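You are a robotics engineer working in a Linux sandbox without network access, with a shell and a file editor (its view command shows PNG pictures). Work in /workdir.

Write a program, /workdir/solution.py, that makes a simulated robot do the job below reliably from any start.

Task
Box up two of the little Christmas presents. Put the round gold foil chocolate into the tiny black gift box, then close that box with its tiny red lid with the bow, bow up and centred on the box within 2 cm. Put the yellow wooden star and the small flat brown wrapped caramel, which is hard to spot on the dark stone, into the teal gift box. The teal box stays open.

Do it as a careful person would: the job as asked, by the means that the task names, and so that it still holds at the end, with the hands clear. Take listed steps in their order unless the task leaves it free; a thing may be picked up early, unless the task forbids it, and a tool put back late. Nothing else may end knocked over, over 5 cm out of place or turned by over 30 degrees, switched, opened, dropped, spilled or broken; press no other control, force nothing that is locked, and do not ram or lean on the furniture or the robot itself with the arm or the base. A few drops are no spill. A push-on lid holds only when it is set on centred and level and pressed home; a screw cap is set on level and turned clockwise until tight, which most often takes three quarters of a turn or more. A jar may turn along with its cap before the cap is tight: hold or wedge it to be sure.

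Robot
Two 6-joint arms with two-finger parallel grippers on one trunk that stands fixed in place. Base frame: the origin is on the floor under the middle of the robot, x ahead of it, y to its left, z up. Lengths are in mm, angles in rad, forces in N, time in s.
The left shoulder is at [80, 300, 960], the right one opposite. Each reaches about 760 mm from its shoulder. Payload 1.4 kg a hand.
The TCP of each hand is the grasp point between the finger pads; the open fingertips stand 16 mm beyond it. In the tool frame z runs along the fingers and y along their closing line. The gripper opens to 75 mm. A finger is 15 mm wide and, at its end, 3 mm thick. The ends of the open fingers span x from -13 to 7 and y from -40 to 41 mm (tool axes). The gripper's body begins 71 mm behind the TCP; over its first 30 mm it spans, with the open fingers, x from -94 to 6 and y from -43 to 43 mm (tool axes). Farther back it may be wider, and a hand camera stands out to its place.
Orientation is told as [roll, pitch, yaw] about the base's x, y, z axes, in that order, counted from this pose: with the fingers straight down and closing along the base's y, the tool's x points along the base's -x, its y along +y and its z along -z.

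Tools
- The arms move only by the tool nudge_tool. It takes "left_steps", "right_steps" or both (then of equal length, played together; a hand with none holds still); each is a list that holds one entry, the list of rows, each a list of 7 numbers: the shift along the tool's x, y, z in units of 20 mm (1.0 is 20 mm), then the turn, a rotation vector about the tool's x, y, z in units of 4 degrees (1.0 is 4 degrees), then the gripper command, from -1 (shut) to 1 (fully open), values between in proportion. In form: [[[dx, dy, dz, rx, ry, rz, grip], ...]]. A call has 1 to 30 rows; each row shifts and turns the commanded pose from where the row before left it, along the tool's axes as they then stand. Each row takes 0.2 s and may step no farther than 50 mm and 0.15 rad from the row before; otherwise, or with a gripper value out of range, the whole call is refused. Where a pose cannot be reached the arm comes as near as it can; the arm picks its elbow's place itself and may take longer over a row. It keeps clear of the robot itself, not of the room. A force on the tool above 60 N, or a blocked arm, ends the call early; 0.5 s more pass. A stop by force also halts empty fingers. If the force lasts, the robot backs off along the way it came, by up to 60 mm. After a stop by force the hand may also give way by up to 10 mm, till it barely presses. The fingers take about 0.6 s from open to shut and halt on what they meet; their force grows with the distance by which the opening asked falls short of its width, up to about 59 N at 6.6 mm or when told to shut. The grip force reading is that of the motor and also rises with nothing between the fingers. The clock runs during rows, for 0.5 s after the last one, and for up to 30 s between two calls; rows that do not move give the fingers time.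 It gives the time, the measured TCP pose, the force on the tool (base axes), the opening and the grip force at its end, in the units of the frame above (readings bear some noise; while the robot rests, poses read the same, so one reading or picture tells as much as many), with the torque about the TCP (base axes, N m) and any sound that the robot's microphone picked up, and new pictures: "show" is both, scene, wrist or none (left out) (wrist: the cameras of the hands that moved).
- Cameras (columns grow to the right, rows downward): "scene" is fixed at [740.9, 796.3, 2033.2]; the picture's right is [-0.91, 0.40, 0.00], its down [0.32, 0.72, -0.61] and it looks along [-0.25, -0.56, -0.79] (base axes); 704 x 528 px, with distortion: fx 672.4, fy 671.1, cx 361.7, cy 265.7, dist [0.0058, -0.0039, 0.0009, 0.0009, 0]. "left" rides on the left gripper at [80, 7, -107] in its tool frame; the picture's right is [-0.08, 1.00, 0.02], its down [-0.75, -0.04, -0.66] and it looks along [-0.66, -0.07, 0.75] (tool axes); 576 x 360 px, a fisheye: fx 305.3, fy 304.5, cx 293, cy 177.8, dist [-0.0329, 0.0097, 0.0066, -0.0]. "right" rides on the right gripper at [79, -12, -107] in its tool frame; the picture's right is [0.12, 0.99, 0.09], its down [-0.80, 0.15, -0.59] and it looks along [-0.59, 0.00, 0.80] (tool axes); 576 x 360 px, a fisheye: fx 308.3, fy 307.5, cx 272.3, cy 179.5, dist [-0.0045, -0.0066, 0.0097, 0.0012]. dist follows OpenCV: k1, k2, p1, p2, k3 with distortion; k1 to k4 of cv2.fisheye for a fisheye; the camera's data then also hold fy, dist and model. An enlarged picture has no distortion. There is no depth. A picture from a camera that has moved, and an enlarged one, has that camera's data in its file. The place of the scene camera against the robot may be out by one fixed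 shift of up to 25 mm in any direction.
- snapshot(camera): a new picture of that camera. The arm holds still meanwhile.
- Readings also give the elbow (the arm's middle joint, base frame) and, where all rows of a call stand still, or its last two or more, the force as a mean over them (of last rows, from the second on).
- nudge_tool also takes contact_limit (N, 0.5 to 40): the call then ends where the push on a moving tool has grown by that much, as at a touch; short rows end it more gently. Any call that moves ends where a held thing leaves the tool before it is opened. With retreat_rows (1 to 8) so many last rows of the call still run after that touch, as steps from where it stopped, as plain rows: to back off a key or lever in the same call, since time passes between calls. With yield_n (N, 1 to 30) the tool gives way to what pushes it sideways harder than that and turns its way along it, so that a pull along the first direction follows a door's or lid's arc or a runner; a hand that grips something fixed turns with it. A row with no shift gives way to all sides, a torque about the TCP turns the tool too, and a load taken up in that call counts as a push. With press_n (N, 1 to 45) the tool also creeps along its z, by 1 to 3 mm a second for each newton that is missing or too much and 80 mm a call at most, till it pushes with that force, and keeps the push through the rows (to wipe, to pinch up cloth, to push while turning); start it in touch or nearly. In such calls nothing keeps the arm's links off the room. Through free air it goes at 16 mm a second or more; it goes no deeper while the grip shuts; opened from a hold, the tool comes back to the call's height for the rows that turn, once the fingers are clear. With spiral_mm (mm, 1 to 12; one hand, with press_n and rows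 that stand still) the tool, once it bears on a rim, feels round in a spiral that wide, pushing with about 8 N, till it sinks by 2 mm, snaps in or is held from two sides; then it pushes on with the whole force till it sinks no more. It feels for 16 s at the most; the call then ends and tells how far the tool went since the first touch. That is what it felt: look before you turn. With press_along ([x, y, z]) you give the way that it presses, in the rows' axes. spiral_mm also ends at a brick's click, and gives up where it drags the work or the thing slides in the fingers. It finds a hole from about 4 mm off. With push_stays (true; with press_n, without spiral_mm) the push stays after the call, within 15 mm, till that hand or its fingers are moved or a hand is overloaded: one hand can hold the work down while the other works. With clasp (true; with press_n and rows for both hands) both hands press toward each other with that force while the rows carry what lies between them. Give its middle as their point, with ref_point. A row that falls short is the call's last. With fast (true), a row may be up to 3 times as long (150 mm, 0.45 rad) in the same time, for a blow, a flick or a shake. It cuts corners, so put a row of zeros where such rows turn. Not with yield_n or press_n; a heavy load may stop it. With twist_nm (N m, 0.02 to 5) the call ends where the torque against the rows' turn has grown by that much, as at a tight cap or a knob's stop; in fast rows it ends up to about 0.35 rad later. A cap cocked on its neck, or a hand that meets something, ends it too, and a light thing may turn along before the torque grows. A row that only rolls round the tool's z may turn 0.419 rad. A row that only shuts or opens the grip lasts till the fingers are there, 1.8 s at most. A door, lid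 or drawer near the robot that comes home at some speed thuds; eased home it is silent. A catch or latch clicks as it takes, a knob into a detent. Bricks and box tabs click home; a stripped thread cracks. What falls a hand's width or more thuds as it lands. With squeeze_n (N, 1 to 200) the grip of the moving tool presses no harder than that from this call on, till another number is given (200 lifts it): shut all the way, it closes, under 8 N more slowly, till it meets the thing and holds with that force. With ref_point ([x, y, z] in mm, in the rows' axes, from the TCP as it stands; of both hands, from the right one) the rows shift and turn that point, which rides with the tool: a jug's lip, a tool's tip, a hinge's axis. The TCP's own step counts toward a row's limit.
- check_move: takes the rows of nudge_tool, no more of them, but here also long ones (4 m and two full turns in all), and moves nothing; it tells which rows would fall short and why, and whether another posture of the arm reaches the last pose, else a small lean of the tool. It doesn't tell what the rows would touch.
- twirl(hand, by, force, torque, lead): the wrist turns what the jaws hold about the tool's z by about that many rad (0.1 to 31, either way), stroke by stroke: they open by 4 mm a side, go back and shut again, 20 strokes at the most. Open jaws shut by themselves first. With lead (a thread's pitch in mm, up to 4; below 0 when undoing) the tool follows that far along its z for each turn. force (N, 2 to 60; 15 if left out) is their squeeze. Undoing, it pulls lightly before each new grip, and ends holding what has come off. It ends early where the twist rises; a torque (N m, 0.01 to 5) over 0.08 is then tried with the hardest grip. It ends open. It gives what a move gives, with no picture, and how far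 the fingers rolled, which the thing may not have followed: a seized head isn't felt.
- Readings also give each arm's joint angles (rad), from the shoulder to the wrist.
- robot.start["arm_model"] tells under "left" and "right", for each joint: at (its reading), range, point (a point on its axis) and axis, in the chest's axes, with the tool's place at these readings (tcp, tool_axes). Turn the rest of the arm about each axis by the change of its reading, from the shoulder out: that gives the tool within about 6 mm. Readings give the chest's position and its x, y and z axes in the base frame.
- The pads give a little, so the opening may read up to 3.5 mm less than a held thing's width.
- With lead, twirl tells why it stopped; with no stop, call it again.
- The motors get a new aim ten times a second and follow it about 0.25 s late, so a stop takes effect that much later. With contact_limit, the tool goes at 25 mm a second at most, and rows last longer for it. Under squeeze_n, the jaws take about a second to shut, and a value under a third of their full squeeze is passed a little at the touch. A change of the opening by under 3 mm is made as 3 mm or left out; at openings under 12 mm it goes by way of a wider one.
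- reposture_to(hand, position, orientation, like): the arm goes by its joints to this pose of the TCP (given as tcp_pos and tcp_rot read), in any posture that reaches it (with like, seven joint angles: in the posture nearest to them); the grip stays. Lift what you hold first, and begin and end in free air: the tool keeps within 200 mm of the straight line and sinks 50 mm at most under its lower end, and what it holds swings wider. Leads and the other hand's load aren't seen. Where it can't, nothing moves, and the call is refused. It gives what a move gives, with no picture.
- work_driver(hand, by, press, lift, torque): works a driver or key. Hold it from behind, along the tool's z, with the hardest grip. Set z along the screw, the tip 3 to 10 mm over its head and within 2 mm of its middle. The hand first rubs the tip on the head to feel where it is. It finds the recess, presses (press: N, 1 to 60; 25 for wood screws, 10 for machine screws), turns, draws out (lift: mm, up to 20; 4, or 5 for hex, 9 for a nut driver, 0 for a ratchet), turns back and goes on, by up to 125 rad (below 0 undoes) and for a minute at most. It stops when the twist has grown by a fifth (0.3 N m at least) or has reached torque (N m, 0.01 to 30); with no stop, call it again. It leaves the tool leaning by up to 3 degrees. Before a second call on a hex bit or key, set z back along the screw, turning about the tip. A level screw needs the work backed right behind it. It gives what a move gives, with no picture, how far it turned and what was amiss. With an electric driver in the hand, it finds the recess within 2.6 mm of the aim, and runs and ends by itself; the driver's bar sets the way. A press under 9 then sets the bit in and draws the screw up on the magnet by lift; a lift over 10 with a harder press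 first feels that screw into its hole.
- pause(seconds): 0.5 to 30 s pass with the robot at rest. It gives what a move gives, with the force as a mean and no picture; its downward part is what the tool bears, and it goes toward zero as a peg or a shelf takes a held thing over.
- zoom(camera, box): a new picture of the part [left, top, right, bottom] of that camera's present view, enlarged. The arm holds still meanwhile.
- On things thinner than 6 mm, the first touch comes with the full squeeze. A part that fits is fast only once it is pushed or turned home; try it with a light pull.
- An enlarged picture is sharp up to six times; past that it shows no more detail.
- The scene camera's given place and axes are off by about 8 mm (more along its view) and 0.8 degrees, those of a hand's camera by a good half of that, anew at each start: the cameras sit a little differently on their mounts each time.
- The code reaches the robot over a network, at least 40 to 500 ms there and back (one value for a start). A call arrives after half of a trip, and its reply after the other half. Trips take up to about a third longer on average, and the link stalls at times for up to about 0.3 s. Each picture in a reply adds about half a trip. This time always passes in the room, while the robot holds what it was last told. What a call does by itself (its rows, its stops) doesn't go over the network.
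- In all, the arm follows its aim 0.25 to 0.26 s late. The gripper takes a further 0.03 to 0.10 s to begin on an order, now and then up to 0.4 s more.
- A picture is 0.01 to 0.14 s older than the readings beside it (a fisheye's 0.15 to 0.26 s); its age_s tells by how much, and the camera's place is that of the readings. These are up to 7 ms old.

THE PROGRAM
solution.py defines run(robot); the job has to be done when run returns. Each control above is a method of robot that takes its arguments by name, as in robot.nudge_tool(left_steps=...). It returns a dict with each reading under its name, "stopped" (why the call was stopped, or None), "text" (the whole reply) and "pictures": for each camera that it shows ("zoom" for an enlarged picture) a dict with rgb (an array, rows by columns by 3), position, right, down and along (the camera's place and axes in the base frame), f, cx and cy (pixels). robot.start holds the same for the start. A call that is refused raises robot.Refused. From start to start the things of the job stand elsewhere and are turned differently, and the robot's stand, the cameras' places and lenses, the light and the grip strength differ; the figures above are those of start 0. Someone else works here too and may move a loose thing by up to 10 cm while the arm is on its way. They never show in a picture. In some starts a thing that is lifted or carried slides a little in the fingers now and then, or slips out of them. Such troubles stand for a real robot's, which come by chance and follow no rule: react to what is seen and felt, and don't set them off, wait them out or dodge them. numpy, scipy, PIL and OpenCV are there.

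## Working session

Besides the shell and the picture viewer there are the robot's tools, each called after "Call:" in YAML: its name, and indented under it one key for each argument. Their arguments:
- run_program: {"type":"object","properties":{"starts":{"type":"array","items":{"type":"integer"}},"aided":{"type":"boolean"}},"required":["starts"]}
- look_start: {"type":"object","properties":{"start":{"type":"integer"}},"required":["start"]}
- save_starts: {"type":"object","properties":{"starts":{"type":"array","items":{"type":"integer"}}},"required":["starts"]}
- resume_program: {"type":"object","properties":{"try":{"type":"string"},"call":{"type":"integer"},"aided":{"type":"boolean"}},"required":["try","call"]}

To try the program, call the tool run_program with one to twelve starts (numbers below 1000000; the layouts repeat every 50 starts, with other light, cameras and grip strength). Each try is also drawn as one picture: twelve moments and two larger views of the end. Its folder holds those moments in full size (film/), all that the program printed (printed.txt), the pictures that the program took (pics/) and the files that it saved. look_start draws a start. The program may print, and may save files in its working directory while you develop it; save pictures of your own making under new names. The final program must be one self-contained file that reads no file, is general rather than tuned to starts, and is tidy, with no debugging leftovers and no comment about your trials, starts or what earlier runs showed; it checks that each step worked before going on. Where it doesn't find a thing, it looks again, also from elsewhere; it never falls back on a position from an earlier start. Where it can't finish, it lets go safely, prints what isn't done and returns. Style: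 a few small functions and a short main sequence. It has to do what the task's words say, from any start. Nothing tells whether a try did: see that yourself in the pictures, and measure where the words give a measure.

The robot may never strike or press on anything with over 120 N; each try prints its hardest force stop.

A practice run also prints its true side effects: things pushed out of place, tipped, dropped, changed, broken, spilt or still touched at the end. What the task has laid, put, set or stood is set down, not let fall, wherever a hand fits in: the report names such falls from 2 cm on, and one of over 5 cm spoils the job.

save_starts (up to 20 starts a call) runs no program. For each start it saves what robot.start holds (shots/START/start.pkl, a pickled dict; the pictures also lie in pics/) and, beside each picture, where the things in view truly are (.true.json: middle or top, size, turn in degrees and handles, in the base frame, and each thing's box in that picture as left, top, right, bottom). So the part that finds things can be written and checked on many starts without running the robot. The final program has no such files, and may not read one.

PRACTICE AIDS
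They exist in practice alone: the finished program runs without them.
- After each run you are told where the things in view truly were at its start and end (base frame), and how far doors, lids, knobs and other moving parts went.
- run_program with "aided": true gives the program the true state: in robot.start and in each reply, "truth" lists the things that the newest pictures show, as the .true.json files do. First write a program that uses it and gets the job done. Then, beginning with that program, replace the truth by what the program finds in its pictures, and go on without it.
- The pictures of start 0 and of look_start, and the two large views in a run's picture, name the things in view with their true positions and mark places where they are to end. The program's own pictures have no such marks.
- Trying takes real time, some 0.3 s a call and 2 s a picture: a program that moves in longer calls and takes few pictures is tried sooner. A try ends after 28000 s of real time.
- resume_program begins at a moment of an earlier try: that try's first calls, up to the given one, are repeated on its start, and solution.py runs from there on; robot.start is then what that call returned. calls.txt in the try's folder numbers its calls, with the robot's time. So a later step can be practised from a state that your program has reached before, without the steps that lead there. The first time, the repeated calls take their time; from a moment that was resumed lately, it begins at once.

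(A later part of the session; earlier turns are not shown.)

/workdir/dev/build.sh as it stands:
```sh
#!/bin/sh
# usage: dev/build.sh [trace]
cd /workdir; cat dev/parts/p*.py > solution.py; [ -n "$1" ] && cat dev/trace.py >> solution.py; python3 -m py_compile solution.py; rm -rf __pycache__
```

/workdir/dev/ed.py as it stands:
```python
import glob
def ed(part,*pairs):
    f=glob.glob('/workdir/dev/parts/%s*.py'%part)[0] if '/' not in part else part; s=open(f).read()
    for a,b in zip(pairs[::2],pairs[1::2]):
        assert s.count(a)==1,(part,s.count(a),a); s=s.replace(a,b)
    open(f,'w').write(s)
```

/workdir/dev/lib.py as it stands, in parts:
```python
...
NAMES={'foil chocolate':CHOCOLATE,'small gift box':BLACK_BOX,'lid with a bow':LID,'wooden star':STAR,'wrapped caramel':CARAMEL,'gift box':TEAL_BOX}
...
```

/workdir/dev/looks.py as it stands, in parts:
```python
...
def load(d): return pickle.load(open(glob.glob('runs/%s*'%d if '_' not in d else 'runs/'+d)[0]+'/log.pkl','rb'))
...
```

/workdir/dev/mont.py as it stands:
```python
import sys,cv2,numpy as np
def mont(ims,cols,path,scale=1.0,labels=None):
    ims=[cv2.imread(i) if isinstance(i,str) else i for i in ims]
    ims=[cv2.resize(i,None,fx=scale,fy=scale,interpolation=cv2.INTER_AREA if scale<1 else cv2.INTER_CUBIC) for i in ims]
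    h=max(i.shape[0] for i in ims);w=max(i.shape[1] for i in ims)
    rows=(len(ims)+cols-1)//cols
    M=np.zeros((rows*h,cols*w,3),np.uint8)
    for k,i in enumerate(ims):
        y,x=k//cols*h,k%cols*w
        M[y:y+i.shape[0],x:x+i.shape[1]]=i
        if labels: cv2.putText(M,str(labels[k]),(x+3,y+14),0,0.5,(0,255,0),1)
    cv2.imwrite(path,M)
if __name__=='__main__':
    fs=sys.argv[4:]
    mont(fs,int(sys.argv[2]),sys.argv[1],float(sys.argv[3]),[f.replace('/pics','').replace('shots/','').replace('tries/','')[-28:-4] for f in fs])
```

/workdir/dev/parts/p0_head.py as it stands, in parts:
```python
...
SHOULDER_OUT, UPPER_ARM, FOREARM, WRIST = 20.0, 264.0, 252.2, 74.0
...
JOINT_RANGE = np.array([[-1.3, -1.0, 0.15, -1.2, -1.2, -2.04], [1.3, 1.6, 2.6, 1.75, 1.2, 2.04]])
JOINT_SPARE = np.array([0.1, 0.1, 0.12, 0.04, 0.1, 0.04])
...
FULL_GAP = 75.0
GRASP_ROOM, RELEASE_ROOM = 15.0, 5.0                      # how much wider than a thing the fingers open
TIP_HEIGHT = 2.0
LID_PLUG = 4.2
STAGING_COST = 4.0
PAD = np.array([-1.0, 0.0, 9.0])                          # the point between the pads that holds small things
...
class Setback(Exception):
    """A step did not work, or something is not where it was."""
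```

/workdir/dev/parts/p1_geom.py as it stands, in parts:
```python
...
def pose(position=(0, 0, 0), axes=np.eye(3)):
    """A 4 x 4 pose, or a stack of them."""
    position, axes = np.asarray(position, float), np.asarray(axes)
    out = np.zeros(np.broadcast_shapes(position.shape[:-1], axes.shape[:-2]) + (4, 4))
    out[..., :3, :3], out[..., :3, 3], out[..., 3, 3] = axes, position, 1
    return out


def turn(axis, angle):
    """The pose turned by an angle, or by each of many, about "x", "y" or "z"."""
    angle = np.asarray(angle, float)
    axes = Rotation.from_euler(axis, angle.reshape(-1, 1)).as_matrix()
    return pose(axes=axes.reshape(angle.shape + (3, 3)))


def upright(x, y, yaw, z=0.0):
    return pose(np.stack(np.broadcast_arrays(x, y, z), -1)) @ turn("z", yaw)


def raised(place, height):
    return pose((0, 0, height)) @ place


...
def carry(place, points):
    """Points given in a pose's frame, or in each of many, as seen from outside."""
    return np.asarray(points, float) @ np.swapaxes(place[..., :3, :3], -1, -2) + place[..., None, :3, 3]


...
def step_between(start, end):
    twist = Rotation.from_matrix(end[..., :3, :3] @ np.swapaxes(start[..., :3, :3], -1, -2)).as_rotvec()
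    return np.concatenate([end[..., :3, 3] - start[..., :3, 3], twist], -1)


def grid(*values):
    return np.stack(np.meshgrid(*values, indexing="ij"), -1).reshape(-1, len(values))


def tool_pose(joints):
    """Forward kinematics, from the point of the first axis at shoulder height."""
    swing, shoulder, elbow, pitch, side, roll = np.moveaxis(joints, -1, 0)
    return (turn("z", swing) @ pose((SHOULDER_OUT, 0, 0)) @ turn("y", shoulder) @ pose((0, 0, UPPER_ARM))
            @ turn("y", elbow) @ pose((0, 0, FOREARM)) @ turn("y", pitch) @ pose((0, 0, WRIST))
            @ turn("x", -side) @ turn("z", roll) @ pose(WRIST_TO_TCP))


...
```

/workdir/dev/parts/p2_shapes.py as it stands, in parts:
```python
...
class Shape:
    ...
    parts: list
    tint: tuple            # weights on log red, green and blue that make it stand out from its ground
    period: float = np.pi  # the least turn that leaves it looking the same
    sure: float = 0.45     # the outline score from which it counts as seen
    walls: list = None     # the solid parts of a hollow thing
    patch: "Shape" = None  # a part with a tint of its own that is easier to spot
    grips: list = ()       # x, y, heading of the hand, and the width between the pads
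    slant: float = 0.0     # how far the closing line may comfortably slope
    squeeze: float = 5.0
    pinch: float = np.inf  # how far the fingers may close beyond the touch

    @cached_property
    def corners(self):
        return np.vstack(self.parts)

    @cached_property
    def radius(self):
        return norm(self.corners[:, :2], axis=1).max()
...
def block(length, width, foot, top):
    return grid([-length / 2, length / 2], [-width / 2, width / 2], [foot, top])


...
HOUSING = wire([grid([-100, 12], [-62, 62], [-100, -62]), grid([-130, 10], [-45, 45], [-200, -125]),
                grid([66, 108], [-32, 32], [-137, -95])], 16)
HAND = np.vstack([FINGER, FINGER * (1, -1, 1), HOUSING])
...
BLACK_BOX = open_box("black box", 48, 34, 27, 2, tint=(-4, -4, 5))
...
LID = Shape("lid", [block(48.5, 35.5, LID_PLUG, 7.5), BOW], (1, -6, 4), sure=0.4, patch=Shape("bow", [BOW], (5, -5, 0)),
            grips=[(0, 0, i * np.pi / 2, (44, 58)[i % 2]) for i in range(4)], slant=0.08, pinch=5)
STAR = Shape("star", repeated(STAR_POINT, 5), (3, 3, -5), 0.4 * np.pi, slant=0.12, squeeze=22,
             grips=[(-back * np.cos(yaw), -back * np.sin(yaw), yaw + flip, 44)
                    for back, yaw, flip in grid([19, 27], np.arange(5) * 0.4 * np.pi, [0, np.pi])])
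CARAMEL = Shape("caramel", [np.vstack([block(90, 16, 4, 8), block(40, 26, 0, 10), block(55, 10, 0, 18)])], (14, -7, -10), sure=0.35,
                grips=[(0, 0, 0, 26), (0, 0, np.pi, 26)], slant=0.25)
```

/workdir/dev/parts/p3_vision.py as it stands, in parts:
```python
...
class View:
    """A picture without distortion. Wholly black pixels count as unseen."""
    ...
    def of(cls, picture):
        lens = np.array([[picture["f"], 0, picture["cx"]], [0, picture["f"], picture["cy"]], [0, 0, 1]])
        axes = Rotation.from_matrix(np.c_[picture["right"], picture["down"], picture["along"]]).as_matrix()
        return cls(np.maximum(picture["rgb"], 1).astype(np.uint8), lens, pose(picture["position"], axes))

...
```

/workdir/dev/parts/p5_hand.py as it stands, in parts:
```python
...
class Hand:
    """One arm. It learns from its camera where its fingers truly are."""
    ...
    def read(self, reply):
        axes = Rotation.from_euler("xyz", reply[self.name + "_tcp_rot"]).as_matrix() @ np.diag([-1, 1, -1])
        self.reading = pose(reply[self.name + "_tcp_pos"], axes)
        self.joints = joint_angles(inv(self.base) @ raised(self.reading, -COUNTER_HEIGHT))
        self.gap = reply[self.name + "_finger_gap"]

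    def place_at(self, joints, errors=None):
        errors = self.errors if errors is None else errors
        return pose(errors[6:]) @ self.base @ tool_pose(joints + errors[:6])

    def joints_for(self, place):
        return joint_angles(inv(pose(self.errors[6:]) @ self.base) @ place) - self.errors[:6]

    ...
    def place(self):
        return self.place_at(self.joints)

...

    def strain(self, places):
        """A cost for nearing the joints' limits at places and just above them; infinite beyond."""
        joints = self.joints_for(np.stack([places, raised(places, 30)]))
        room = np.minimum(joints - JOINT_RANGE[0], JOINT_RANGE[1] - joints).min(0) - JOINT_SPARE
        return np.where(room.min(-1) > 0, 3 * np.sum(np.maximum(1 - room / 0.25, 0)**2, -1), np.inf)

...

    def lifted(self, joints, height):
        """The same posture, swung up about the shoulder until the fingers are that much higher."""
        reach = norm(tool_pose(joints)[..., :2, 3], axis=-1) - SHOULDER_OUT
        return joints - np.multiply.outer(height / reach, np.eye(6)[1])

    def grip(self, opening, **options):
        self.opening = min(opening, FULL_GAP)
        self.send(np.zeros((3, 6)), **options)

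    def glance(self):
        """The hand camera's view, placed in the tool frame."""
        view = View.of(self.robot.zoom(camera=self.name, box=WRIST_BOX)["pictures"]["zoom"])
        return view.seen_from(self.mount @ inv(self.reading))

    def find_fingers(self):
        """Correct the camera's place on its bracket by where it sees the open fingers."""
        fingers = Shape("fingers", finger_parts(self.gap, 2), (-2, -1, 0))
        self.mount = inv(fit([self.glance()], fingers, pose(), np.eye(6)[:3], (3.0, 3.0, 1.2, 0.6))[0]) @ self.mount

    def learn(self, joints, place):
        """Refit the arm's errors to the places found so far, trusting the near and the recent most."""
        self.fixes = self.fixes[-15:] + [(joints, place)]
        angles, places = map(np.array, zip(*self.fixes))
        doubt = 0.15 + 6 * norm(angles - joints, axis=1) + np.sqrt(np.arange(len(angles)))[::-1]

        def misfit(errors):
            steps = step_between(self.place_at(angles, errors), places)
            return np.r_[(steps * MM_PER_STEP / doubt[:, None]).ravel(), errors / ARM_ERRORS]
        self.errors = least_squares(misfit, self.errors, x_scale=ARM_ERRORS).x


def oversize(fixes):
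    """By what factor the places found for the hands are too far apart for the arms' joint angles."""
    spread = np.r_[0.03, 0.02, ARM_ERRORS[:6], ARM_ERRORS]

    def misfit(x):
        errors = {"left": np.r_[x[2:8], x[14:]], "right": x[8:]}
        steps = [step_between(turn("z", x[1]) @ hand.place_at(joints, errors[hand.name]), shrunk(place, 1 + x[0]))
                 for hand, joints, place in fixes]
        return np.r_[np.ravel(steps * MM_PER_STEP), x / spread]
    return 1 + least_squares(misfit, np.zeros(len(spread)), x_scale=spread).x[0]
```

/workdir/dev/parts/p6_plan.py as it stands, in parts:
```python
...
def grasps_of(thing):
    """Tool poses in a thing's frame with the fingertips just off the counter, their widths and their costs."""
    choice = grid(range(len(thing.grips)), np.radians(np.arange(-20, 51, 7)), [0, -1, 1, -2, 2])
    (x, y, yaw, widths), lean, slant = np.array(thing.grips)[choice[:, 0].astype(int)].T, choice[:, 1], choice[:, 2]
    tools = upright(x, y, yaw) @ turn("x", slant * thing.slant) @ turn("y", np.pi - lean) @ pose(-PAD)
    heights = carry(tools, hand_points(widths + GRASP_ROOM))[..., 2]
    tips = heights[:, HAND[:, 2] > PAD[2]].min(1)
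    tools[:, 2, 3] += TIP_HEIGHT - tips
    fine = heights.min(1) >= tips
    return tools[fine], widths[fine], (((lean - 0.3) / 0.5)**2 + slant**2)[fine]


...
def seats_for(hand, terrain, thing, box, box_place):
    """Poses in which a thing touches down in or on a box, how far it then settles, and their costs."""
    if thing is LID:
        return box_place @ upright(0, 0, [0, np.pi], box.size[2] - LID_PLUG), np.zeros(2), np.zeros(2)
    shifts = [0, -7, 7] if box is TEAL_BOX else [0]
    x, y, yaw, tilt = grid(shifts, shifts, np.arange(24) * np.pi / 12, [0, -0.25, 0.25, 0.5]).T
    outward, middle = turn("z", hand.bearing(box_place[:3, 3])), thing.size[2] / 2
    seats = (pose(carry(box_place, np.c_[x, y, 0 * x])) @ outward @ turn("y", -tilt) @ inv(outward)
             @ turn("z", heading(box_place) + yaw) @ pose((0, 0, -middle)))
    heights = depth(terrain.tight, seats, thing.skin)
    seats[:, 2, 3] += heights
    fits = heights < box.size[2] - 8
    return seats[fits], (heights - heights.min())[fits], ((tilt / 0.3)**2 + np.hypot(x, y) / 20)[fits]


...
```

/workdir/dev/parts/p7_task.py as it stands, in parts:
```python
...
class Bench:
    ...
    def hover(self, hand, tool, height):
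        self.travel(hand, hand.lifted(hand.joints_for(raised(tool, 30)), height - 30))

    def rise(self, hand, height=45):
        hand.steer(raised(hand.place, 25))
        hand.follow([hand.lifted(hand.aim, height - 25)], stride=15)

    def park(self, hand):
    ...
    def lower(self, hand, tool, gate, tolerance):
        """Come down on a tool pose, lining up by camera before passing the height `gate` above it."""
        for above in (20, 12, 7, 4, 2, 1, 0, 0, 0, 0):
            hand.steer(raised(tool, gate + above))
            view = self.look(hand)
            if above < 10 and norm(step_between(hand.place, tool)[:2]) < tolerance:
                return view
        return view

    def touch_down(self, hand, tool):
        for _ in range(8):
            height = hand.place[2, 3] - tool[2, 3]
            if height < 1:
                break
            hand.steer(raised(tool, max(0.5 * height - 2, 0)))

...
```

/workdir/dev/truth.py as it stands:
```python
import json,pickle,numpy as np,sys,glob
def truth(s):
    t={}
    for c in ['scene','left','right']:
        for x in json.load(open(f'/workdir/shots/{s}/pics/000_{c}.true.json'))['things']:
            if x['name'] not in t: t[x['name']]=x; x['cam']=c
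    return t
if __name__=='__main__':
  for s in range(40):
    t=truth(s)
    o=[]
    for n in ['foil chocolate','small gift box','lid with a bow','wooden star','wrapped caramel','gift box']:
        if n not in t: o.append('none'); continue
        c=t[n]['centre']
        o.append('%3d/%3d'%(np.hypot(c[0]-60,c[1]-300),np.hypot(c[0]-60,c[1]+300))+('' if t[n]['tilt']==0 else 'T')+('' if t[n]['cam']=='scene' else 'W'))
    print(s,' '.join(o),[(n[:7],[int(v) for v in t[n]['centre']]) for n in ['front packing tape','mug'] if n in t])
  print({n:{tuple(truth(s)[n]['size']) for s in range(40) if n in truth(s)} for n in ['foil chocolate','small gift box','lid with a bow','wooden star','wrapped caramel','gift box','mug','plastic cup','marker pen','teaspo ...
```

```bash
cd /workdir && ls runs | tail -12; cut -c1-220 runs/017_start3/printed.txt | tail -60; tail -8 runs/017_start3/calls.txt | cut -c1-300; cat dev/looks.py dev/lib.py dev/plan1.py
```

```text
007_start8
007_start9
009_start10
009_start9
010_start9
011_start9
012_start3
013_start3
014_start3
015_start3
016_start3
017_start3
#25 pick . right chocolate [-2.1 -3.7 19.3 y-120 t22] 23.00
      look8 [497.5 -188.7 82.4 y-134 t25] reg 121 [ 2.  -0.7 -0.9]
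    search chocolate (([498.6 -183.6 0.0 y-4 t0] 0.82) ([498.5 -183.7 0.0 y15 t0] 0.82))
      look9 [497.2 -186.9 57.0 y-135 t23] reg 105 [ 0.1 -0.6  0.8]
      look10 [495.9 -186.1 44.1 y-135 t22] reg 95 [ 0.5  0.3 -1. ]
      look11 [494.9 -186.5 39.5 y-135 t22] reg 87 [ 0.  -0.1 -0.8]
#34 touch_down . right [495.5 -186.6 19.3 y-136 t22]
      look12 [496.1 -186.7 20.3 y-135 t22] reg 77 [ 0.2 -0.1  0.1]
    grip 0.0 -> gap 22.1 force 9.7 [495.1 -186.6 19.9 y-136 t22]
      look13 [494.2 -186.3 60.1 y-135 t24] reg 96 [-0.3  1.1  0.2]
#42 seat . right black box
    best_seat . right black box -> [462.3 -429.5 32.2 y-131 t22]
      look14 [456.6 -428.3 101.9 y-130 t25] reg 110 [-3.1  0.3 -0.5]
    search black box (([465.7 -425.9 0.0 y139 t0] 0.80) ([465.7 -425.8 0.0 y138 t0] 0.79))
    best_seat . right black box -> [462.6 -429.3 32.2 y-132 t22]
#44 release . right [462.6 -429.3 32.2 y-132 t22] 19.75 1.20 5.00
      look15 [463.3 -430.6 69.6 y-131 t23] reg 89 [-0.2 -1.2 -0.4]
      look16 [463.0 -428.9 63.1 y-131 t22] reg 84 [-0.2 -0.1 -0.4]
      look17 [462.1 -428.4 54.8 y-132 t22] reg 82 [0.4 0.  0.8]
#50 touch_down . right [462.6 -429.3 32.2 y-132 t22]
      look18 [462.8 -428.7 29.9 y-132 t22] reg 71 [ 0.2  0.6 -1.1]
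    grip 27.1 -> gap 26.9 force 0.0 [463.3 -429.0 29.9 y-132 t23]
      look19 [463.4 -428.9 29.9 y-132 t23] reg 70 [ 0.1  0.1 -0. ]
      look20 [461.0 -428.8 78.6 y-130 t24] reg 103 [-0.8 -0.3 -0.2]
    plan_move (left right) . . lid black box . -> (right [4.3 -0.0 19.3 y-0 t22] 44.00 None)
#59 pick . right lid [4.3 -0.0 19.3 y-0 t22] 44.00
      look21 [409.7 -186.0 75.2 y-131 t25] reg 119 [1.5 1.5 0.9]
    search lid (([411.2 -181.9 0.0 y47 t0] 0.73) ([405.6 -178.7 0.0 y143 t0] 0.27))
      look22 [407.5 -185.9 64.9 y-133 t23] reg 102 [0.2 0.1 0.7]
      look23 [409.9 -185.1 54.5 y-133 t22] reg 99 [0.1 0.2 0.1]
      look24 [407.4 -185.7 44.0 y-133 t22] reg 89 [ 0.4 -0.4 -0.2]
#67 touch_down . right [408.2 -185.1 19.3 y-133 t22]
      look25 [407.5 -184.3 20.1 y-133 t22] reg 74 [ 0.  -0.  -0.2]
SETBACK #72 the right arm stopped: stopped in row 3 (right hand): the held thing left the tool; the commanded pose is now the measured one
Traceback (most recent call last):
  File "solution.py", line 980, in run
    try: _run(_Spy(robot))
         ~~~~^^^^^^^^^^^^^
  File "solution.py", line 902, in run
    bench.pack(thing, box)
    ~~~~~~~~~~^^^^^^^^^^^^
  File "solution.py", line 891, in pack
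    self.pick(hand, thing, grasp, width)
    ~~~~~~~~~^^^^^^^^^^^^^^^^^^^^^^^^^^^
  File "solution.py", line 924, in g
    r = f(*a, **k)
  File "solution.py", line 847, in pick
    hand.grip(max(width - thing.pinch, 0), squeeze_n=thing.squeeze)
    ~~~~~~~~~^^^^^^^^^^^^^^^^^^^^^^^^^^^^^^^^^^^^^^^^^^^^^^^^^^^^^^
  File "solution.py", line 952, in _gr
    _grip(h, o, **k); print('    grip %.1f -> gap %.1f force %.1f' % (o, h.gap, _state['reply'][h.name + '_grip_force']), _short(h.place))
    ~~~~~^^^^^^^^^^^
  File "solution.py", line 573, in grip
    self.send(np.zeros((3, 6)), **options)
    ~~~~~~~~~^^^^^^^^^^^^^^^^^^^^^^^^^^^^^
  File "solution.py", line 547, in send
    raise Setback(f"the {self.name} arm stopped: {reply['stopped'] or 'out of reach'}")
<run_path>.Setback: the right arm stopped: stopped in row 3 (right hand): the held thing left the tool; the commanded pose is now the measured one
CRASH
                                                                                                                                                                                                                            
65 89.1 s zoom
66 90.5 s nudge_tool
67 90.5 s zoom
68 92.0 s nudge_tool
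69 93.2 s nudge_tool
70 94.2 s nudge_tool
71 94.2 s zoom
72 96.4 s nudge_tool
import sys; sys.path.insert(0,'dev')
from lib import *
# usage: looks.py run half px idx...   (crop of +-half px about the fingertips, upright)
BY={s.name:s for s in NAMES.values()}
def view_of(l,world=True):
    v=View(cv2.imdecode(l['jpg'],1),l['lens'],l['eye']); return v.seen_from(l['place']) if world else v
def draw(im,v,parts,place,col):
    c,_=cv2.findContours(v.silhouette(parts,place),cv2.RETR_EXTERNAL,cv2.CHAIN_APPROX_NONE)
    for k in c: im[k[::3,0,1],k[::3,0,0]]=col
def load(d): return pickle.load(open(glob.glob('runs/%s*'%d if '_' not in d else 'runs/'+d)[0]+'/log.pkl','rb'))
if __name__=='__main__':
    L=load(sys.argv[1]); r=float(sys.argv[2]); px=int(sys.argv[3]); ims=[]
    for i in map(int,sys.argv[4:]):
        l=L['looks'][i]; v=view_of(l).around(carry(l['place'],[[0,0,14]])[0],r,2*r/px); im=gam(v.rgb)
        draw(im,v,finger_parts(l['gap'],2),l['place'],(255,255,0))
        for n,p in l.get('places',{}).items():
            if n!=l['load'] and norm(p[:3,3]-l['place'][:3,3])<170: draw(im,v,BY[n].parts,p,(0,255,0))
        if l['load']: draw(im,v,BY[l['load']].parts,l['place']@l['hold'],(255,0,255))
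        im=im[::-1,::-1].copy(); cv2.putText(im,'%d %s'%(i,l['tag']),(2,14),0,.5,(255,255,255)); ims.append(im)
    mont(ims,min(len(ims),1600//px),'view/a.png')
import glob,pickle,sys,time,os
for _f in sorted(glob.glob('/workdir/dev/parts/p*.py')): exec(compile(open(_f).read(),_f,'exec'))
from mont import mont
np.set_printoptions(suppress=True,precision=1,linewidth=170)
NAMES={'foil chocolate':CHOCOLATE,'small gift box':BLACK_BOX,'lid with a bow':LID,'wooden star':STAR,'wrapped caramel':CARAMEL,'gift box':TEAL_BOX}
def gam(a): return np.ascontiguousarray((255*(np.nan_to_num(a[...,::-1])/255.)**0.6).astype(np.uint8))
def show(view,shape,place,radius=None,px=200):
    radius=radius or norm(shape.size)*0.6
    v=view.around(carry(place,shape.corners).mean(0),radius,2*radius/px); im=gam(v.rgb)
    c,_=cv2.findContours(v.silhouette(shape.parts,place),cv2.RETR_EXTERNAL,cv2.CHAIN_APPROX_NONE)
    for k in c: im[k[::3,0,1],k[::3,0,0]]=(0,255,0)
    return im
import sys; sys.path.insert(0,'dev')
from lib import *
from truth import truth
class Fake: pass
def desc(g):
    return 'lean%3d sl%3d'%(np.degrees(np.arctan2(-g[2,0],-g[2,2])),np.degrees(np.arcsin(g[2,1])))
for s in map(int,sys.argv[1:]):
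    T=truth(s); R=Fake(); R.start=pickle.load(open(f'shots/{s}/start.pkl','rb')); H=[Hand(R,n) for n in ('left','right')]
    places={sh:upright(*T[n]['centre'][:2],np.radians(T[n]['yaw']+(75 if sh is CARAMEL else 90 if sh is STAR else 0))) for n,sh in NAMES.items()}
    C=Fake(); C.bare=np.zeros((1320,630),np.uint8); C.bare[:,int(min(p[0,3] for p in places.values())-40-280):]=1
    cl=np.zeros((1320,630),np.float32)
    if 'front packing tape' in T: c=T['front packing tape']['centre']; cl[:int(c[1]+660+115),int(c[0]-280):]=170
    if 'mug' in T: c=T['mug']['centre']; cv2.circle(cl,(int(c[0]-280),int(c[1]+660)),50,100,-1)
    terr=lambda thing,box=None:Terrain(cl,{k:v for k,v in places.items() if k is not thing},box)
    o='%2d'%s; t0=time.time()
    for thing,box in ((CHOCOLATE,BLACK_BOX),(LID,BLACK_BOX),(STAR,TEAL_BOX),(CARAMEL,TEAL_BOX)):
        o+=' | '
        try:
            for i in range(3):
                h,g,w,st=plan_move(H,C,terr,thing,box,places)
                if st is None: break
                o+=h.name[0]+'(%s)>'%desc(g); places[thing]=st
            t=terr(thing,box); S=seats_for(h,t,thing,box,places[box]); c,tl=seat_costs(h,t,thing,S,g[None],np.array([w])); k=c.argmin()
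            o+='%s %s f%2d c%.1f'%(h.name[0],desc(g),(tl[k,0]@inv(g)-S[0][k])[2,3]+S[1][k],c.min()); places[thing]=upright(*S[0][k][:2,3],heading(S[0][k]),2)
        except Setback as e: o+='NONE'
    print(o,'%.0fs'%(time.time()-t0),flush=True)
```

View /workdir/start0/pics/000_scene.png

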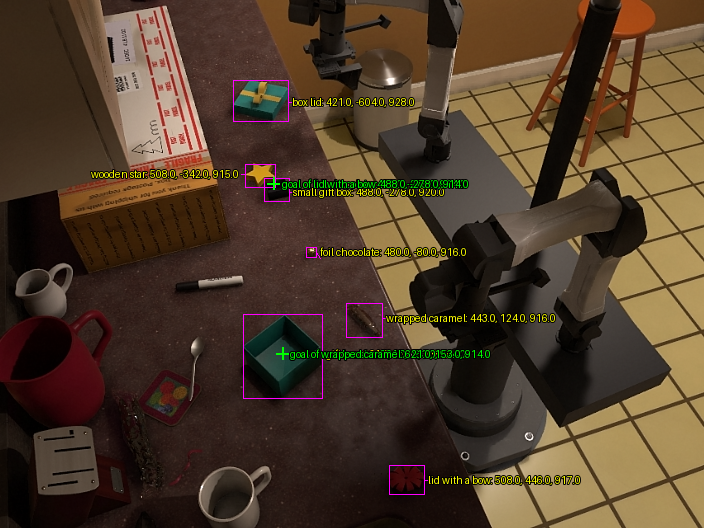

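```bash
cd /workdir && cat dev/truth.py | head -30; cat > dev/far.py <<'E'
import sys; sys.path.insert(0,'dev')
from lib import *
from truth import truth
for s in map(int,sys.argv[1:]):
    T=truth(s); o='%2d z%.0f '%(s,T['small gift box']['centre'][2]-13.5)
    for n,sh in NAMES.items():
        x,y=T[n]['centre'][:2]; sd=np.sign(y); b=np.degrees(np.arctan2(y-300*sd,x-60)); p=np.degrees(sh.period) if sh is not BLACK_BOX and sh is not LID else 90
        yaw=T[n]['yaw']+(75 if sh is CARAMEL else 90 if sh is STAR else 0)
        o+='%s(%3.0f,%4.0f) r%3.0f a%3.0f | '%(sh.name[:4],x,y,np.hypot(x-60,y-300*sd),(yaw-b+p/2)%p-p/2)
    print(o)
R=type('R',(),{})(); R.start=pickle.load(open('shots/0/start.pkl','rb')); h=Hand(R,'left')
for lean in (20,30,36,43,47,50,55,60,70):
    o='lean %d:'%lean
    for z in (15,40,80):
      for off in (0,20,45):
        r=np.arange(400,800); t=upright(60+r,300,np.radians(off),z)@turn('y',np.pi-np.radians(lean))@pose(-PAD); j=h.joints_for(t)
        ok=((j>JOINT_RANGE[0]+JOINT_SPARE)&(j<JOINT_RANGE[1]-JOINT_SPARE)).all(1); o+=' %d'%r[ok].max()
      o+=' |'
    print(o)
E
python3 dev/far.py 5 11 13 14 18 19 22 23 26 28 30 1 6 7 16 27 31 35 39
```

```text
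import json,pickle,numpy as np,sys,glob
def truth(s):
    t={}
    for c in ['scene','left','right']:
        for x in json.load(open(f'/workdir/shots/{s}/pics/000_{c}.true.json'))['things']:
            if x['name'] not in t: t[x['name']]=x; x['cam']=c
    return t
if __name__=='__main__':
  for s in range(40):
    t=truth(s)
    o=[]
    for n in ['foil chocolate','small gift box','lid with a bow','wooden star','wrapped caramel','gift box']:
        if n not in t: o.append('none'); continue
        c=t[n]['centre']
        o.append('%3d/%3d'%(np.hypot(c[0]-60,c[1]-300),np.hypot(c[0]-60,c[1]+300))+('' if t[n]['tilt']==0 else 'T')+('' if t[n]['cam']=='scene' else 'W'))
    print(s,' '.join(o),[(n[:7],[int(v) for v in t[n]['centre']]) for n in ['front packing tape','mug'] if n in t])
  print({n:{tuple(truth(s)[n]['size']) for s in range(40) if n in truth(s)} for n in ['foil chocolate','small gift box','lid with a bow','wooden star','wrapped caramel','gift box','mug','plastic cup','marker pen','teaspoon']})
 5 z912 choc(685,-152) r642 a -2 | blac(713,-365) r656 a-27 | lid(507, 252) r450 a-22 | star(559,-246) r502 a-14 | cara(518,   8) r543 a-34 | teal(713, 144) r671 a 17 | 
11 z914 choc(604,   6) r618 a -1 | blac(499,-344) r441 a-44 | lid(668,-138) r629 a-28 | star(521, 373) r467 a-19 | cara(478,  51) r487 a 88 | teal(588, 244) r531 a-27 | 
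13 z910 choc(555,-206) r504 a -1 | blac(657, -79) r637 a 36 | lid(519,-402) r470 a-21 | star(547, 307) r487 a 11 | cara(533, -57) r532 a 29 | teal(702,  64) r684 a 18 | 
14 z902 choc(579,-162) r537 a -0 | blac(571,-349) r513 a  2 | lid(710,-285) r650 a 10 | star(558, 305) r498 a-32 | cara(527,   6) r552 a-87 | teal(612, 148) r573 a-17 | 
18 z914 choc(616,  96) r592 a -3 | blac(524, -42) r531 a 45 | lid(536, 260) r478 a  2 | star(648,-329) r589 a -3 | cara(516,  91) r502 a 77 | teal(718, 260) r659 a-27 | 
19 z912 choc(498, -40) r509 a -0 | blac(546,-321) r486 a 12 | lid(486, 253) r429 a 37 | star(722,-270) r663 a-36 | cara(563, -42) r565 a 12 | teal(696,  87) r671 a 36 | 
22 z902 choc(562, -88) r545 a -2 | blac(506,-119) r481 a-25 | lid(590,-250) r532 a 16 | star(696, 254) r638 a 14 | cara(603,  59) r594 a 39 | teal(759, 118) r722 a 15 | 
23 z918 choc(428,-356) r372 a  2 | blac(645,-123) r611 a 43 | lid(556, 314) r496 a  2 | star(510,-355) r453 a-24 | cara(614, -26) r618 a 54 | teal(668, 110) r637 a 19 | 
26 z904 choc(652,-132) r615 a  1 | blac(654, -66) r638 a-26 | lid(547, 390) r495 a-40 | star(748,-356) r690 a  6 | cara(559, 178) r514 a-57 | teal(684, 154) r641 a-29 | 
28 z914 choc(551,-214) r498 a  1 | blac(671,-391) r618 a-24 | lid(651, 372) r595 a -3 | star(646,-255) r588 a-26 | cara(536, -17) r554 a-67 | teal(677, 169) r631 a-13 | 
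30 z904 choc(705, -12) r706 a -0 | blac(642,-321) r582 a-39 | lid(525,-286) r465 a-28 | star(546, 302) r486 a 34 | cara(564, 142) r528 a 10 | teal(719,  89) r692 a-10 | 
 1 z916 choc(714,-298) r654 a  0 | blac(603, -65) r592 a  1 | lid(659,-400) r607 a-25 | star(569, 319) r509 a-17 | cara(525, 126) r496 a 57 | teal(696, 118) r662 a 30 | 
 6 z900 choc(571,-342) r513 a -2 | blac(425,-180) r384 a 23 | lid(414, 192) r370 a 40 | star(539,-399) r489 a-21 | cara(419, -88) r417 a 54 | teal(635,  60) r623 a 16 | 
 7 z916 choc(616, -69) r602 a  1 | blac(501,-324) r442 a-34 | lid(650,-211) r597 a -8 | star(530, 306) r470 a 17 | cara(529, 182) r484 a-13 | teal(692, 225) r636 a -0 | 
16 z918 choc(617,-149) r577 a  2 | blac(546,-246) r489 a 44 | lid(495, 305) r435 a 42 | star(452,-309) r392 a 15 | cara(465,  84) r459 a 65 | teal(633, 166) r588 a 36 | 
27 z902 choc(580, -50) r577 a -3 | blac(594,-413) r546 a 12 | lid(634,-305) r574 a-25 | star(534, 343) r476 a-16 | cara(556, 133) r523 a 83 | teal(653, 120) r620 a 19 | 
31 z912 choc(578,-151) r539 a -1 | blac(545, 237) r489 a -6 | lid(662,-354) r604 a-18 | star(544,-368) r489 a-15 | cara(538,  61) r534 a 69 | teal(707,  93) r679 a  2 | 
35 z906 choc(498, -12) r524 a  2 | blac(522,-204) r472 a 36 | lid(683,-327) r624 a -9 | star(538, 307) r478 a-26 | cara(609,  39) r608 a  1 | teal(708, 144) r667 a 44 | 
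39 z910 choc(486,-204) r437 a -1 | blac(526, 286) r466 a-24 | lid(622,-316) r562 a 18 | star(476,-455) r444 a 16 | cara(512,  55) r514 a 89 | teal(644, 143) r605 a 35 | 
lean 20: 529 526 515 | 517 514 502 | 493 490 471 |
lean 30: 577 571 548 | 565 559 536 | 543 537 513 |
lean 36: 605 598 568 | 594 587 556 | 574 566 534 |
lean 43: 638 629 591 | 628 619 581 | 609 599 560 |
lean 47: 656 646 605 | 647 637 595 | 629 618 575 |
lean 50: 669 659 615 | 660 650 605 | 643 632 586 |
lean 55: 690 679 632 | 682 671 623 | 666 654 605 |
lean 60: 709 698 648 | 702 690 640 | 688 676 624 |
lean 70: 742 730 679 | 737 725 673 | 726 713 660 |
```

```bash
cd /workdir && cat > /tmp/c.py <<'E'
import sys; sys.path.insert(0,'dev')
from lib import *
for n in ('left','right'):
    A=[]
    for s in range(40):
        R=type('R',(),{})(); R.start=pickle.load(open(f'shots/{s}/start.pkl','rb')); h=Hand(R,n)
        p=inv(h.reading)@View.of(R.start['pictures'][n]).place; A.append([*p[:3,3],np.degrees(np.arctan2(-p[0,2],p[2,2])),np.degrees(p[1,2])])
    A=np.array(A); print(n,A.mean(0),A.min(0),A.max(0))
L=pickle.load(open('runs/017_start3/log.pkl','rb')); S=L['scenes'][0]; im=cv2.imdecode(S['jpg'],1); print(im.shape)
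E
python3 /tmp/c.py; ls runs/017_start3 runs/017_start3/film
```

```text
left [  81.3    7.5 -104.8   37.5   -3.2] [  74.1    1.4 -107.5   32.6   -6.8] [  87.3   14.1 -101.3   42.6    1. ]
right [  82.2   -8.  -104.3   37.4    3.1] [  76.1  -13.5 -107.5   32.7   -0.4] [  89.8   -0.7 -100.5   42.8    7.4]
(2112, 2816, 3)
runs/017_start3:
calls.txt
film
film.png
log.pkl
pics
printed.txt
solution.py

runs/017_start3/film:
00_0s.png
01_8s.png
02_13s.png
03_27s.png
04_49s.png
05_55s.png
06_60s.png
07_68s.png
08_74s.png
09_86s.png
10_92s.png
11_96s.png
```

```bash
cd /workdir && cat > /tmp/e.py <<'E'
import sys; sys.path.insert(0,'dev')
from ed import ed
s=open('dev/parts/p5_hand.py').read()
a=s.index('    def strain('); b=s.index('    def glance(')
s=s[:a]+'''    def lifted(self, joints, height):
        """The same posture, swung up about the shoulder until the fingers are that much higher."""
        reach = norm(tool_pose(joints)[..., :2, 3], axis=-1) - SHOULDER_OUT
        return joints - np.multiply.outer(height / reach, np.eye(6)[1])

    def above(self, place, height):
        return self.place_at(self.lifted(self.joints_for(place), height))

    def strain(self, places):
        """A cost for nearing the joints' limits at some places; infinite beyond them."""
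        joints = self.joints_for(places)
        room = np.minimum(joints - JOINT_RANGE[0], JOINT_RANGE[1] - joints) - JOINT_SPARE
        return np.where(room.min(-1) > 0, 3 * np.sum(np.maximum(1 - room / 0.25, 0)**2, -1), np.inf)

    def send(self, aims, **options):
        """Move the aim through joint angles, one row for each."""
        while len(aims):
            batch = aims[:30]
            tools = tool_pose(np.vstack([self.aim, batch]))
            rows = [[*step[:3] / 20, *np.degrees(step[3:]) / 4, 2 * self.opening / FULL_GAP - 1]
                    for step in step_between(pose(), inv(tools[:-1]) @ tools[1:])]
            reply = self.robot.nudge_tool(**{self.name + "_steps": [np.array(rows).tolist()]}, **options)
            self.read(reply)
            stop = reply["stopped"] or ("out of reach" if "out of reach" in reply["text"] else None)
            done = 1 + norm(batch - self.joints, axis=1).argmin() if stop else len(batch)
            self.aim, aims = self.joints if stop else batch[-1], aims[done:]
            if stop and "left the tool" not in stop:    # also told when a thing only settles, so the camera decides
                raise Setback(f"the {self.name} arm stopped: {stop}")

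    def follow(self, path, stride=30):
        """Go through a list of joint angles, by about `stride` mm a row at most."""
        aims = [self.aim]
        for joints in np.clip(path, *JOINT_RANGE):
            course = tool_pose(np.linspace(aims[-1], joints, 11))
            length = 10 * norm(np.reshape(step_between(course[:-1], course[1:]) * np.repeat([1, 290], 3), (-1, 3)), axis=1).max()
            aims += list(np.linspace(aims[-1], joints, 2 + int(length / stride))[1:])
        self.send(np.array(aims[1:] + aims[-1:]))

    def steer(self, goal):
        """Move the aim by as much as the fingers are off a place nearby."""
        swung = self.above(self.place, goal[2, 3] - self.place[2, 3])
        if norm(step_between(swung, goal)[3:]) < 0.02:
            goal = pose(goal[:3, 3], swung[:3, :3])
        self.follow([self.aim + self.joints_for(goal) - self.joints], stride=7)

    def grip(self, opening, **options):
        self.opening = min(opening, FULL_GAP)
        self.send(np.tile(self.aim, (3, 1)), **options)

'''+s[b:]
open('dev/parts/p5_hand.py','w').write(s)
ed('p2','''                grid([66, 108], [-32, 32], [-137, -95])], 16)''','''                carry(pose((89, 0, -114)) @ turn("y", -0.65), block(34, 60, -16, 16))], 16)''',
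'''    squeeze: float = 5.0
''','''    waist: float = 4.0     # how high the fingertips may be and still hold it
    squeeze: float = 5.0
''','slant=0.08, pinch=5','slant=0.08, waist=8, pinch=5','slant=0.12, squeeze=22','slant=0.12, waist=8, squeeze=22')
ed('p0','TIP_HEIGHT = 2.0\n','TIP_HEIGHT, HOUSING_HEIGHT = 2.0, 4.0                     # least heights above the counter\nLEANS = np.radians([-20, -10, 0, 10, 20, 28, 35, 41, 46, 50, 52])\n')
ed('p6','np.radians(np.arange(-20, 51, 7))','LEANS','''    tools[:, 2, 3] += TIP_HEIGHT - tips
    fine = heights.min(1) >= tips
''','''    lifts = np.maximum(TIP_HEIGHT - tips, HOUSING_HEIGHT - heights[:, HAND[:, 2] < 0].min(1))
    tools[:, 2, 3] += lifts
    fine = tips + lifts < thing.waist
''','[0, -0.25, 0.25, 0.5]','[0, -0.25, 0.25, 0.5, 0.75]')
ed('p7','hand.lifted(hand.joints_for(raised(tool, 30)), height - 30)','hand.lifted(hand.joints_for(tool), height)',
'''        hand.steer(raised(hand.place, 25))
        hand.follow([hand.lifted(hand.aim, height - 25)], stride=15)
''','''        hand.follow([hand.lifted(hand.aim, height)], stride=8)
''','''            hand.steer(raised(tool, gate + above))
''','''            hand.steer(hand.above(tool, gate + above))
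''','norm(step_between(hand.place, tool)[:2])','norm(step_between(hand.place, hand.above(tool, gate + above))[:2])',
'hand.steer(raised(tool, max(0.5 * height - 2, 0)))','hand.steer(hand.above(tool, max(0.5 * height - 2, 0)))')
E
python3 /tmp/e.py; dev/build.sh t; python3 dev/plan1.py 5 11 13 14 18 19 22 23 26 28 30 1 6 7 16 27 31 35 39
```

```text
 5 | r lean 45 sl-20 f13 c2.1 | l(lean 45 sl  0)>r lean 52 sl  4 f 0 c2.8 | r(lean 52 sl  6)>l lean 35 sl  6 f19 c7.3 | l lean 27 sl  0 f16 c5.1 9s
11 | r lean 45 sl  0 f13 c1.7 | r lean 50 sl  0 f 0 c0.0 | l lean 27 sl  0 f14 c2.3 | l lean 20 sl 14 f 0 c0.0 9s
13 | r lean 40 sl 20 f13 c2.0 | r lean 52 sl -4 f 0 c0.4 | l lean 35 sl  6 f19 c7.4 | r(lean 35 sl-14)>l lean 35 sl 14 f14 c5.0 7s
14 | r lean  9 sl-20 f10 c1.3 | NONE | l lean 27 sl  0 f15 c2.6 | l lean 20 sl 28 f 5 c0.7 8s
18 | l lean 35 sl  0 f12 c1.6 | l lean 40 sl  9 f 0 c0.0 | r(lean 50 sl  0)>l lean 40 sl  0 f22 c8.4 | l lean 35 sl-14 f13 c4.5 10s
19 | r lean 27 sl  0 f14 c1.9 | l(lean 27 sl  0)>r lean 27 sl  0 f 0 c0.0 | r(lean 52 sl -6)>l lean 35 sl  6 f19 c7.4 | r(lean 35 sl  0)>l lean 40 sl  0 f18 c5.1 12s
22 | r lean 27 sl  0 f11 c1.4 | r lean 35 sl  0 f 0 c0.0 | l(lean 40 sl  0)>l lean 27 sl -6 f31 c21.3 | l lean 35 sl-14 f28 c15.5 8s
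23 | r lean 35 sl 20 f10 c1.3 | l(lean 27 sl  0)>r lean 52 sl  0 f 0 c0.6 | r(lean 40 sl  0)>l lean 52 sl  6 f14 c2.1 | r(lean 45 sl-14)>l lean 35 sl  0 f15 c2.6 12s
26 | r lean 50 sl  0 f14 c2.0 | l(lean 45 sl  0)>r lean 52 sl -4 f 0 c0.9 | NONE | l lean 35 sl  0 f30 c11.6 7s
28 | r lean 45 sl  0 f13 c1.7 | l(lean 40 sl  0)>r lean 45 sl  0 f 0 c0.0 | r(lean 45 sl  0)>l lean 52 sl -6 f15 c2.3 | l lean 50 sl  0 f14 c1.8 10s
30 | r lean 45 sl-40 f 6 c1.6 | r lean 45 sl  0 f 0 c0.0 | l lean 52 sl  0 f31 c13.8 | l lean 35 sl-14 f18 c6.6 6s
 1 | r lean 50 sl  0 f14 c1.8 | r(lean 40 sl  0)>r lean 40 sl  0 f 0 c0.0 | l lean 27 sl  6 f17 c6.9 | l lean 40 sl  0 f19 c4.6 7s
 6 | r lean 27 sl 20 f 9 c1.1 | l lean 40 sl  0 f 0 c0.0 | r(lean 27 sl  0)>l lean 35 sl  6 f14 c2.6 | l lean 45 sl  0 f11 c1.5 15s
 7 | r lean 40 sl  0 f13 c1.6 | r lean 40 sl  0 f 0 c0.0 | l lean 40 sl  0 f17 c3.8 | l lean 45 sl-14 f15 c2.1 7s
16 | r lean 27 sl-20 f 9 c1.1 | l(lean 27 sl  0)>r lean 27 sl  0 f 0 c0.0 | r(lean 20 sl  0)>l lean 27 sl  6 f15 c2.6 | l lean 40 sl  0 f 7 c0.9 14s
27 | r lean 35 sl  0 f12 c1.5 | r lean 35 sl  0 f 0 c0.0 | l lean 35 sl  6 f14 c2.5 | l lean 35 sl-14 f12 c2.6 7s
31 | l lean 40 sl-40 f11 c1.5 | r(lean 45 sl  0)>l lean 40 sl  0 f 0 c0.0 | r(lean 27 sl  0)>l lean 52 sl -6 f26 c9.5 | l lean 27 sl-14 f17 c5.9 10s
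35 | r lean 35 sl  0 f12 c1.5 | r lean 45 sl  0 f 0 c0.0 | l lean 35 sl -6 f20 c7.7 | l lean 40 sl  0 f15 c3.5 7s
39 | l lean 50 sl  0 f14 c1.8 | r(lean 35 sl  0)>l lean 40 sl  0 f 0 c0.0 | r(lean 20 sl  0)>l lean 52 sl  6 f15 c1.9 | l lean 20 sl-14 f13 c2.4 13s
```

Call:
run_program:
  starts: [3]
  aided: true

```text
start 3: the program ran to its end; ended at 228 s after 170 calls; force stops 0; side effects: none; picture: runs/018_start3/film.png
truly, at the start (base frame, mm): foil chocolate middle [530.0, -177.0, 919.0], turned -47.0 degrees; small gift box middle [498.0, -419.0, 924.0], turned 139.0 degrees; lid with a bow middle [442.0, -177.0, 920.0], turned 48.0 degrees; wooden star middle [445.0, 259.0, 919.0], turned 51.0 degrees; gift box middle [487.0, 126.0, 942.0], turned 76.0 degrees; wrapped caramel middle [516.0, -48.0, 920.0], turned 66.0 degrees; front packing tape middle [619.0, -409.0, 996.0], turned -95.0 degrees; marker pen middle [695.0, -217.0, 919.0], turned -105.0 degrees; top kitchen chest drawer middle [657.0, -114.0, 779.0], slid to 0.0 (shut 0.0, open 585.0); mug middle [681.0, 182.0, 960.0], turned -154.0 degrees; marker cap middle [744.0, -232.0, 919.0], turned -105.0 degrees
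truly, at the end (base frame, mm): foil chocolate middle [498.0, -416.0, 923.0], turned -19.0 degrees; small gift box middle [499.0, -416.0, 924.0], turned 140.0 degrees; lid with a bow middle [501.0, -418.0, 944.0], turned -40.0 degrees; wooden star middle [486.0, 128.0, 923.0], turned 40.0 degrees; gift box middle [487.0, 126.0, 942.0], turned 76.0 degrees; wrapped caramel middle [486.0, 124.0, 940.0], turned 38.0 degrees; box lid middle [475.0, -707.0, 932.0], turned -67.0 degrees; front packing tape middle [619.0, -409.0, 996.0], turned -95.0 degrees
truly, parts that move: top kitchen chest drawer slides from 0 (shut) to 585 (open) mm: 0 at the start, 0 to 0 on the way, 0 at the end; second kitchen chest drawer slides from 0 (shut) to 585 (open) mm: 0 at the start, 0 to 0 on the way, 0 at the end
-> gap 27.6 force 7.9 [479.8 -50.8 20.5 y143 t35]
      look52 [479.7 -50.1 48.0 y143 t38] reg 87 [-0.3 -0.  -1. ]
#149 seat . left teal box
    best_seat . left teal box -> [464.0 126.4 36.9 y105 t35]
      look53 [456.9 125.7 126.4 y96 t42] reg 23 [-0.5  0.4  2.2]
    search teal box (([458.7 123.1 0.0 y75 t0] 0.49) ([458.7 122.8 0.0 y75 t0] 0.49))
    best_seat . left teal box -> [457.3 128.7 41.1 y105 t35]
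#151 release . left [457.3 128.7 41.1 y105 t35] 50.62 1.20 5.00
      look54 [459.1 129.5 112.6 y100 t40] reg 19 [ 7.9 -1.1 -1.4]
      look55 [456.6 131.6 91.9 y101 t39] reg 22 [0.2 1.6 1.1]
      look56 [454.0 129.5 95.4 y100 t41] reg 23 [-2.8 -1.1 -5.2]
#157 touch_down . left [457.3 128.7 41.1 y105 t35]
      look57 [454.6 125.4 38.1 y105 t35] reg 17 [ 0.2 -1.9 -1. ]
    grip 32.6 -> gap 32.6 force 0.1 [454.6 125.7 37.8 y105 t35]
      look58 [453.8 129.1 42.0 y104 t36] reg 16 [-4.2  3.   3.2]
      look59 [448.5 127.2 107.7 y97 t43] reg 19 [-5.  -2.2 -6.9]
                                                                                                                                                                                                                                                                                                                                                                                                                                                                                                                                                                                                                                                                                                                                                                                                                                                                                                                                                                                                                                                                                                                                                                                                                                                                                                                                                                                                                                                                                                                                                             real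 283 s cpu 33
```

```bash
cd /workdir; sed -n '/pick . right lid/,/pick . left caramel/p' runs/018_start3/printed.txt | cut -c1-130; python3 dev/looks.py 018 55 300 25 26 27 31 32 33 34 51 52 53
```

```text
#62 pick . right lid [-4.0 0.0 19.3 y180 t20] 44.00
      look21 [411.7 -184.0 75.1 y-129 t27] reg 112 [1.8 1.7 1.4]
    search lid (([411.7 -182.2 0.0 y47 t0] 0.73) ([417.2 -182.9 0.0 y103 t0] 0.36))
      look22 [412.0 -182.5 67.4 y-131 t27] reg 114 [0.1 1.6 0.3]
      look23 [410.5 -184.3 50.8 y-132 t25] reg 99 [ 0.1 -0.1  0.1]
      look24 [408.9 -185.2 43.4 y-132 t24] reg 97 [ 0.2  0.1 -0.2]
#70 touch_down . right [409.0 -185.2 19.3 y-133 t20]
      look25 [410.1 -184.8 20.6 y-133 t21] reg 76 [ 0.7 -0.2  0.3]
    grip 39.0 -> gap 39.4 force 0.3 [411.2 -184.7 20.6 y-133 t21]
      look26 [410.3 -185.9 49.2 y-132 t25] reg 80 [-0.6  0.4 -0.9]
#82 seat . right black box
    best_seat . right black box -> [464.8 -424.8 43.4 y139 t21]
      look27 [462.0 -422.9 87.7 y138 t26] reg 88 [-1.7 -0.2  0.8]
    search black box (([466.6 -424.0 0.0 y140 t0] 0.80) ([466.7 -423.9 0.0 y140 t0] 0.80))
    best_seat . right black box -> [465.0 -422.5 43.4 y140 t21]
#84 release . right [465.0 -422.5 43.4 y140 t21] 8.00 1.20 20.00
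      look28 [463.7 -423.5 80.5 y138 t25] reg 86 [ 0.1 -0.   0.5]
      look29 [464.4 -424.3 62.7 y139 t23] reg 80 [-0.1 -0.9  0. ]
      look30 [465.1 -423.4 56.4 y140 t22] reg 75 [ 0.3 -0.1  0.1]
#90 touch_down . right [465.0 -422.5 43.4 y140 t21]
      look31 [465.6 -422.6 43.5 y140 t21] reg 73 [ 0.  -0.1 -0.2]
    grip 59.4 -> gap 59.5 force 0.1 [464.9 -422.0 41.2 y140 t21]
      look32 [465.1 -422.2 40.9 y140 t21] reg 76 [ 0.2 -0.2 -0.2]
      look33 [463.7 -420.2 69.2 y140 t24] reg 93 [-0.6  0.2 -0.4]
    plan_move (left right) . . star teal box . -> (left [-21.5 0.0 18.9 y180 t10] 44.00 None)
#99 pick . left star [-21.5 0.0 18.9 y180 t10] 44.00
      look34 [398.3 256.3 68.6 y176 t19] reg 47 [ 3.  -0.3 -1.5]
    search star (([419.6 255.4 0.0 y-4 t0] 0.81) ([419.5 255.4 0.0 y-4 t0] 0.80))
      look35 [402.9 255.2 60.7 y176 t18] reg 46 [ 0.1 -0.4  0.2]
      look36 [402.1 255.3 50.6 y176 t16] reg 43 [ 0.2 -0.6 -0.1]
      look37 [399.6 255.8 41.0 y176 t15] reg 35 [ 0.1  0.  -0.1]
#107 touch_down . left [398.0 256.7 18.9 y176 t10]
      look38 [397.1 256.8 20.4 y176 t9] reg 23 [0.8 0.8 1. ]
    grip 0.0 -> gap 42.7 force 17.4 [398.3 255.8 20.1 y176 t9]
      look39 [402.2 255.8 50.8 y176 t15] reg 26 [-0.4 -0.3 -1.5]
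#116 seat . left teal box
    best_seat . left teal box -> [438.3 127.7 30.6 y166 t9]
      look40 [431.2 131.2 125.8 y166 t23] reg 57 [ 0.2 -0.6  0.1]
    search teal box (([458.6 122.6 0.0 y75 t0] 0.67) ([458.8 122.3 0.0 y75 t0] 0.67))
    best_seat . left teal box -> [438.1 128.1 30.6 y165 t9]
#118 release . left [438.1 128.1 30.6 y165 t9] 56.52 1.20 5.00
      look41 [434.0 129.4 106.0 y166 t19] reg 56 [ 0.1 -0.6 -0.8]
      look42 [436.1 128.2 99.5 y166 t19] reg 56 [0.3 0.1 0.8]
      look43 [437.6 128.2 95.4 y166 t19] reg 57 [-0.1  0.   0.5]
#124 touch_down . left [438.1 128.1 30.6 y165 t9]
      look44 [439.3 127.4 28.8 y166 t9] reg 32 [ 0.5 -1.  -0.3]
    grip 47.7 -> gap 47.8 force 0.1 [437.7 126.9 28.7 y165 t9]
      look45 [438.5 127.4 27.8 y165 t9] reg 29 [ 0.5  0.5 -1.3]
      look46 [434.6 128.7 104.9 y166 t20] reg 58 [-0.9 -0.3  0.4]
    plan_move (left right) . . caramel teal box . -> (left [6.0 -0.0 18.8 y-0 t35] 26.00 None)
#134 pick . left caramel [6.0 -0.0 18.8 y-0 t35] 26.00
```

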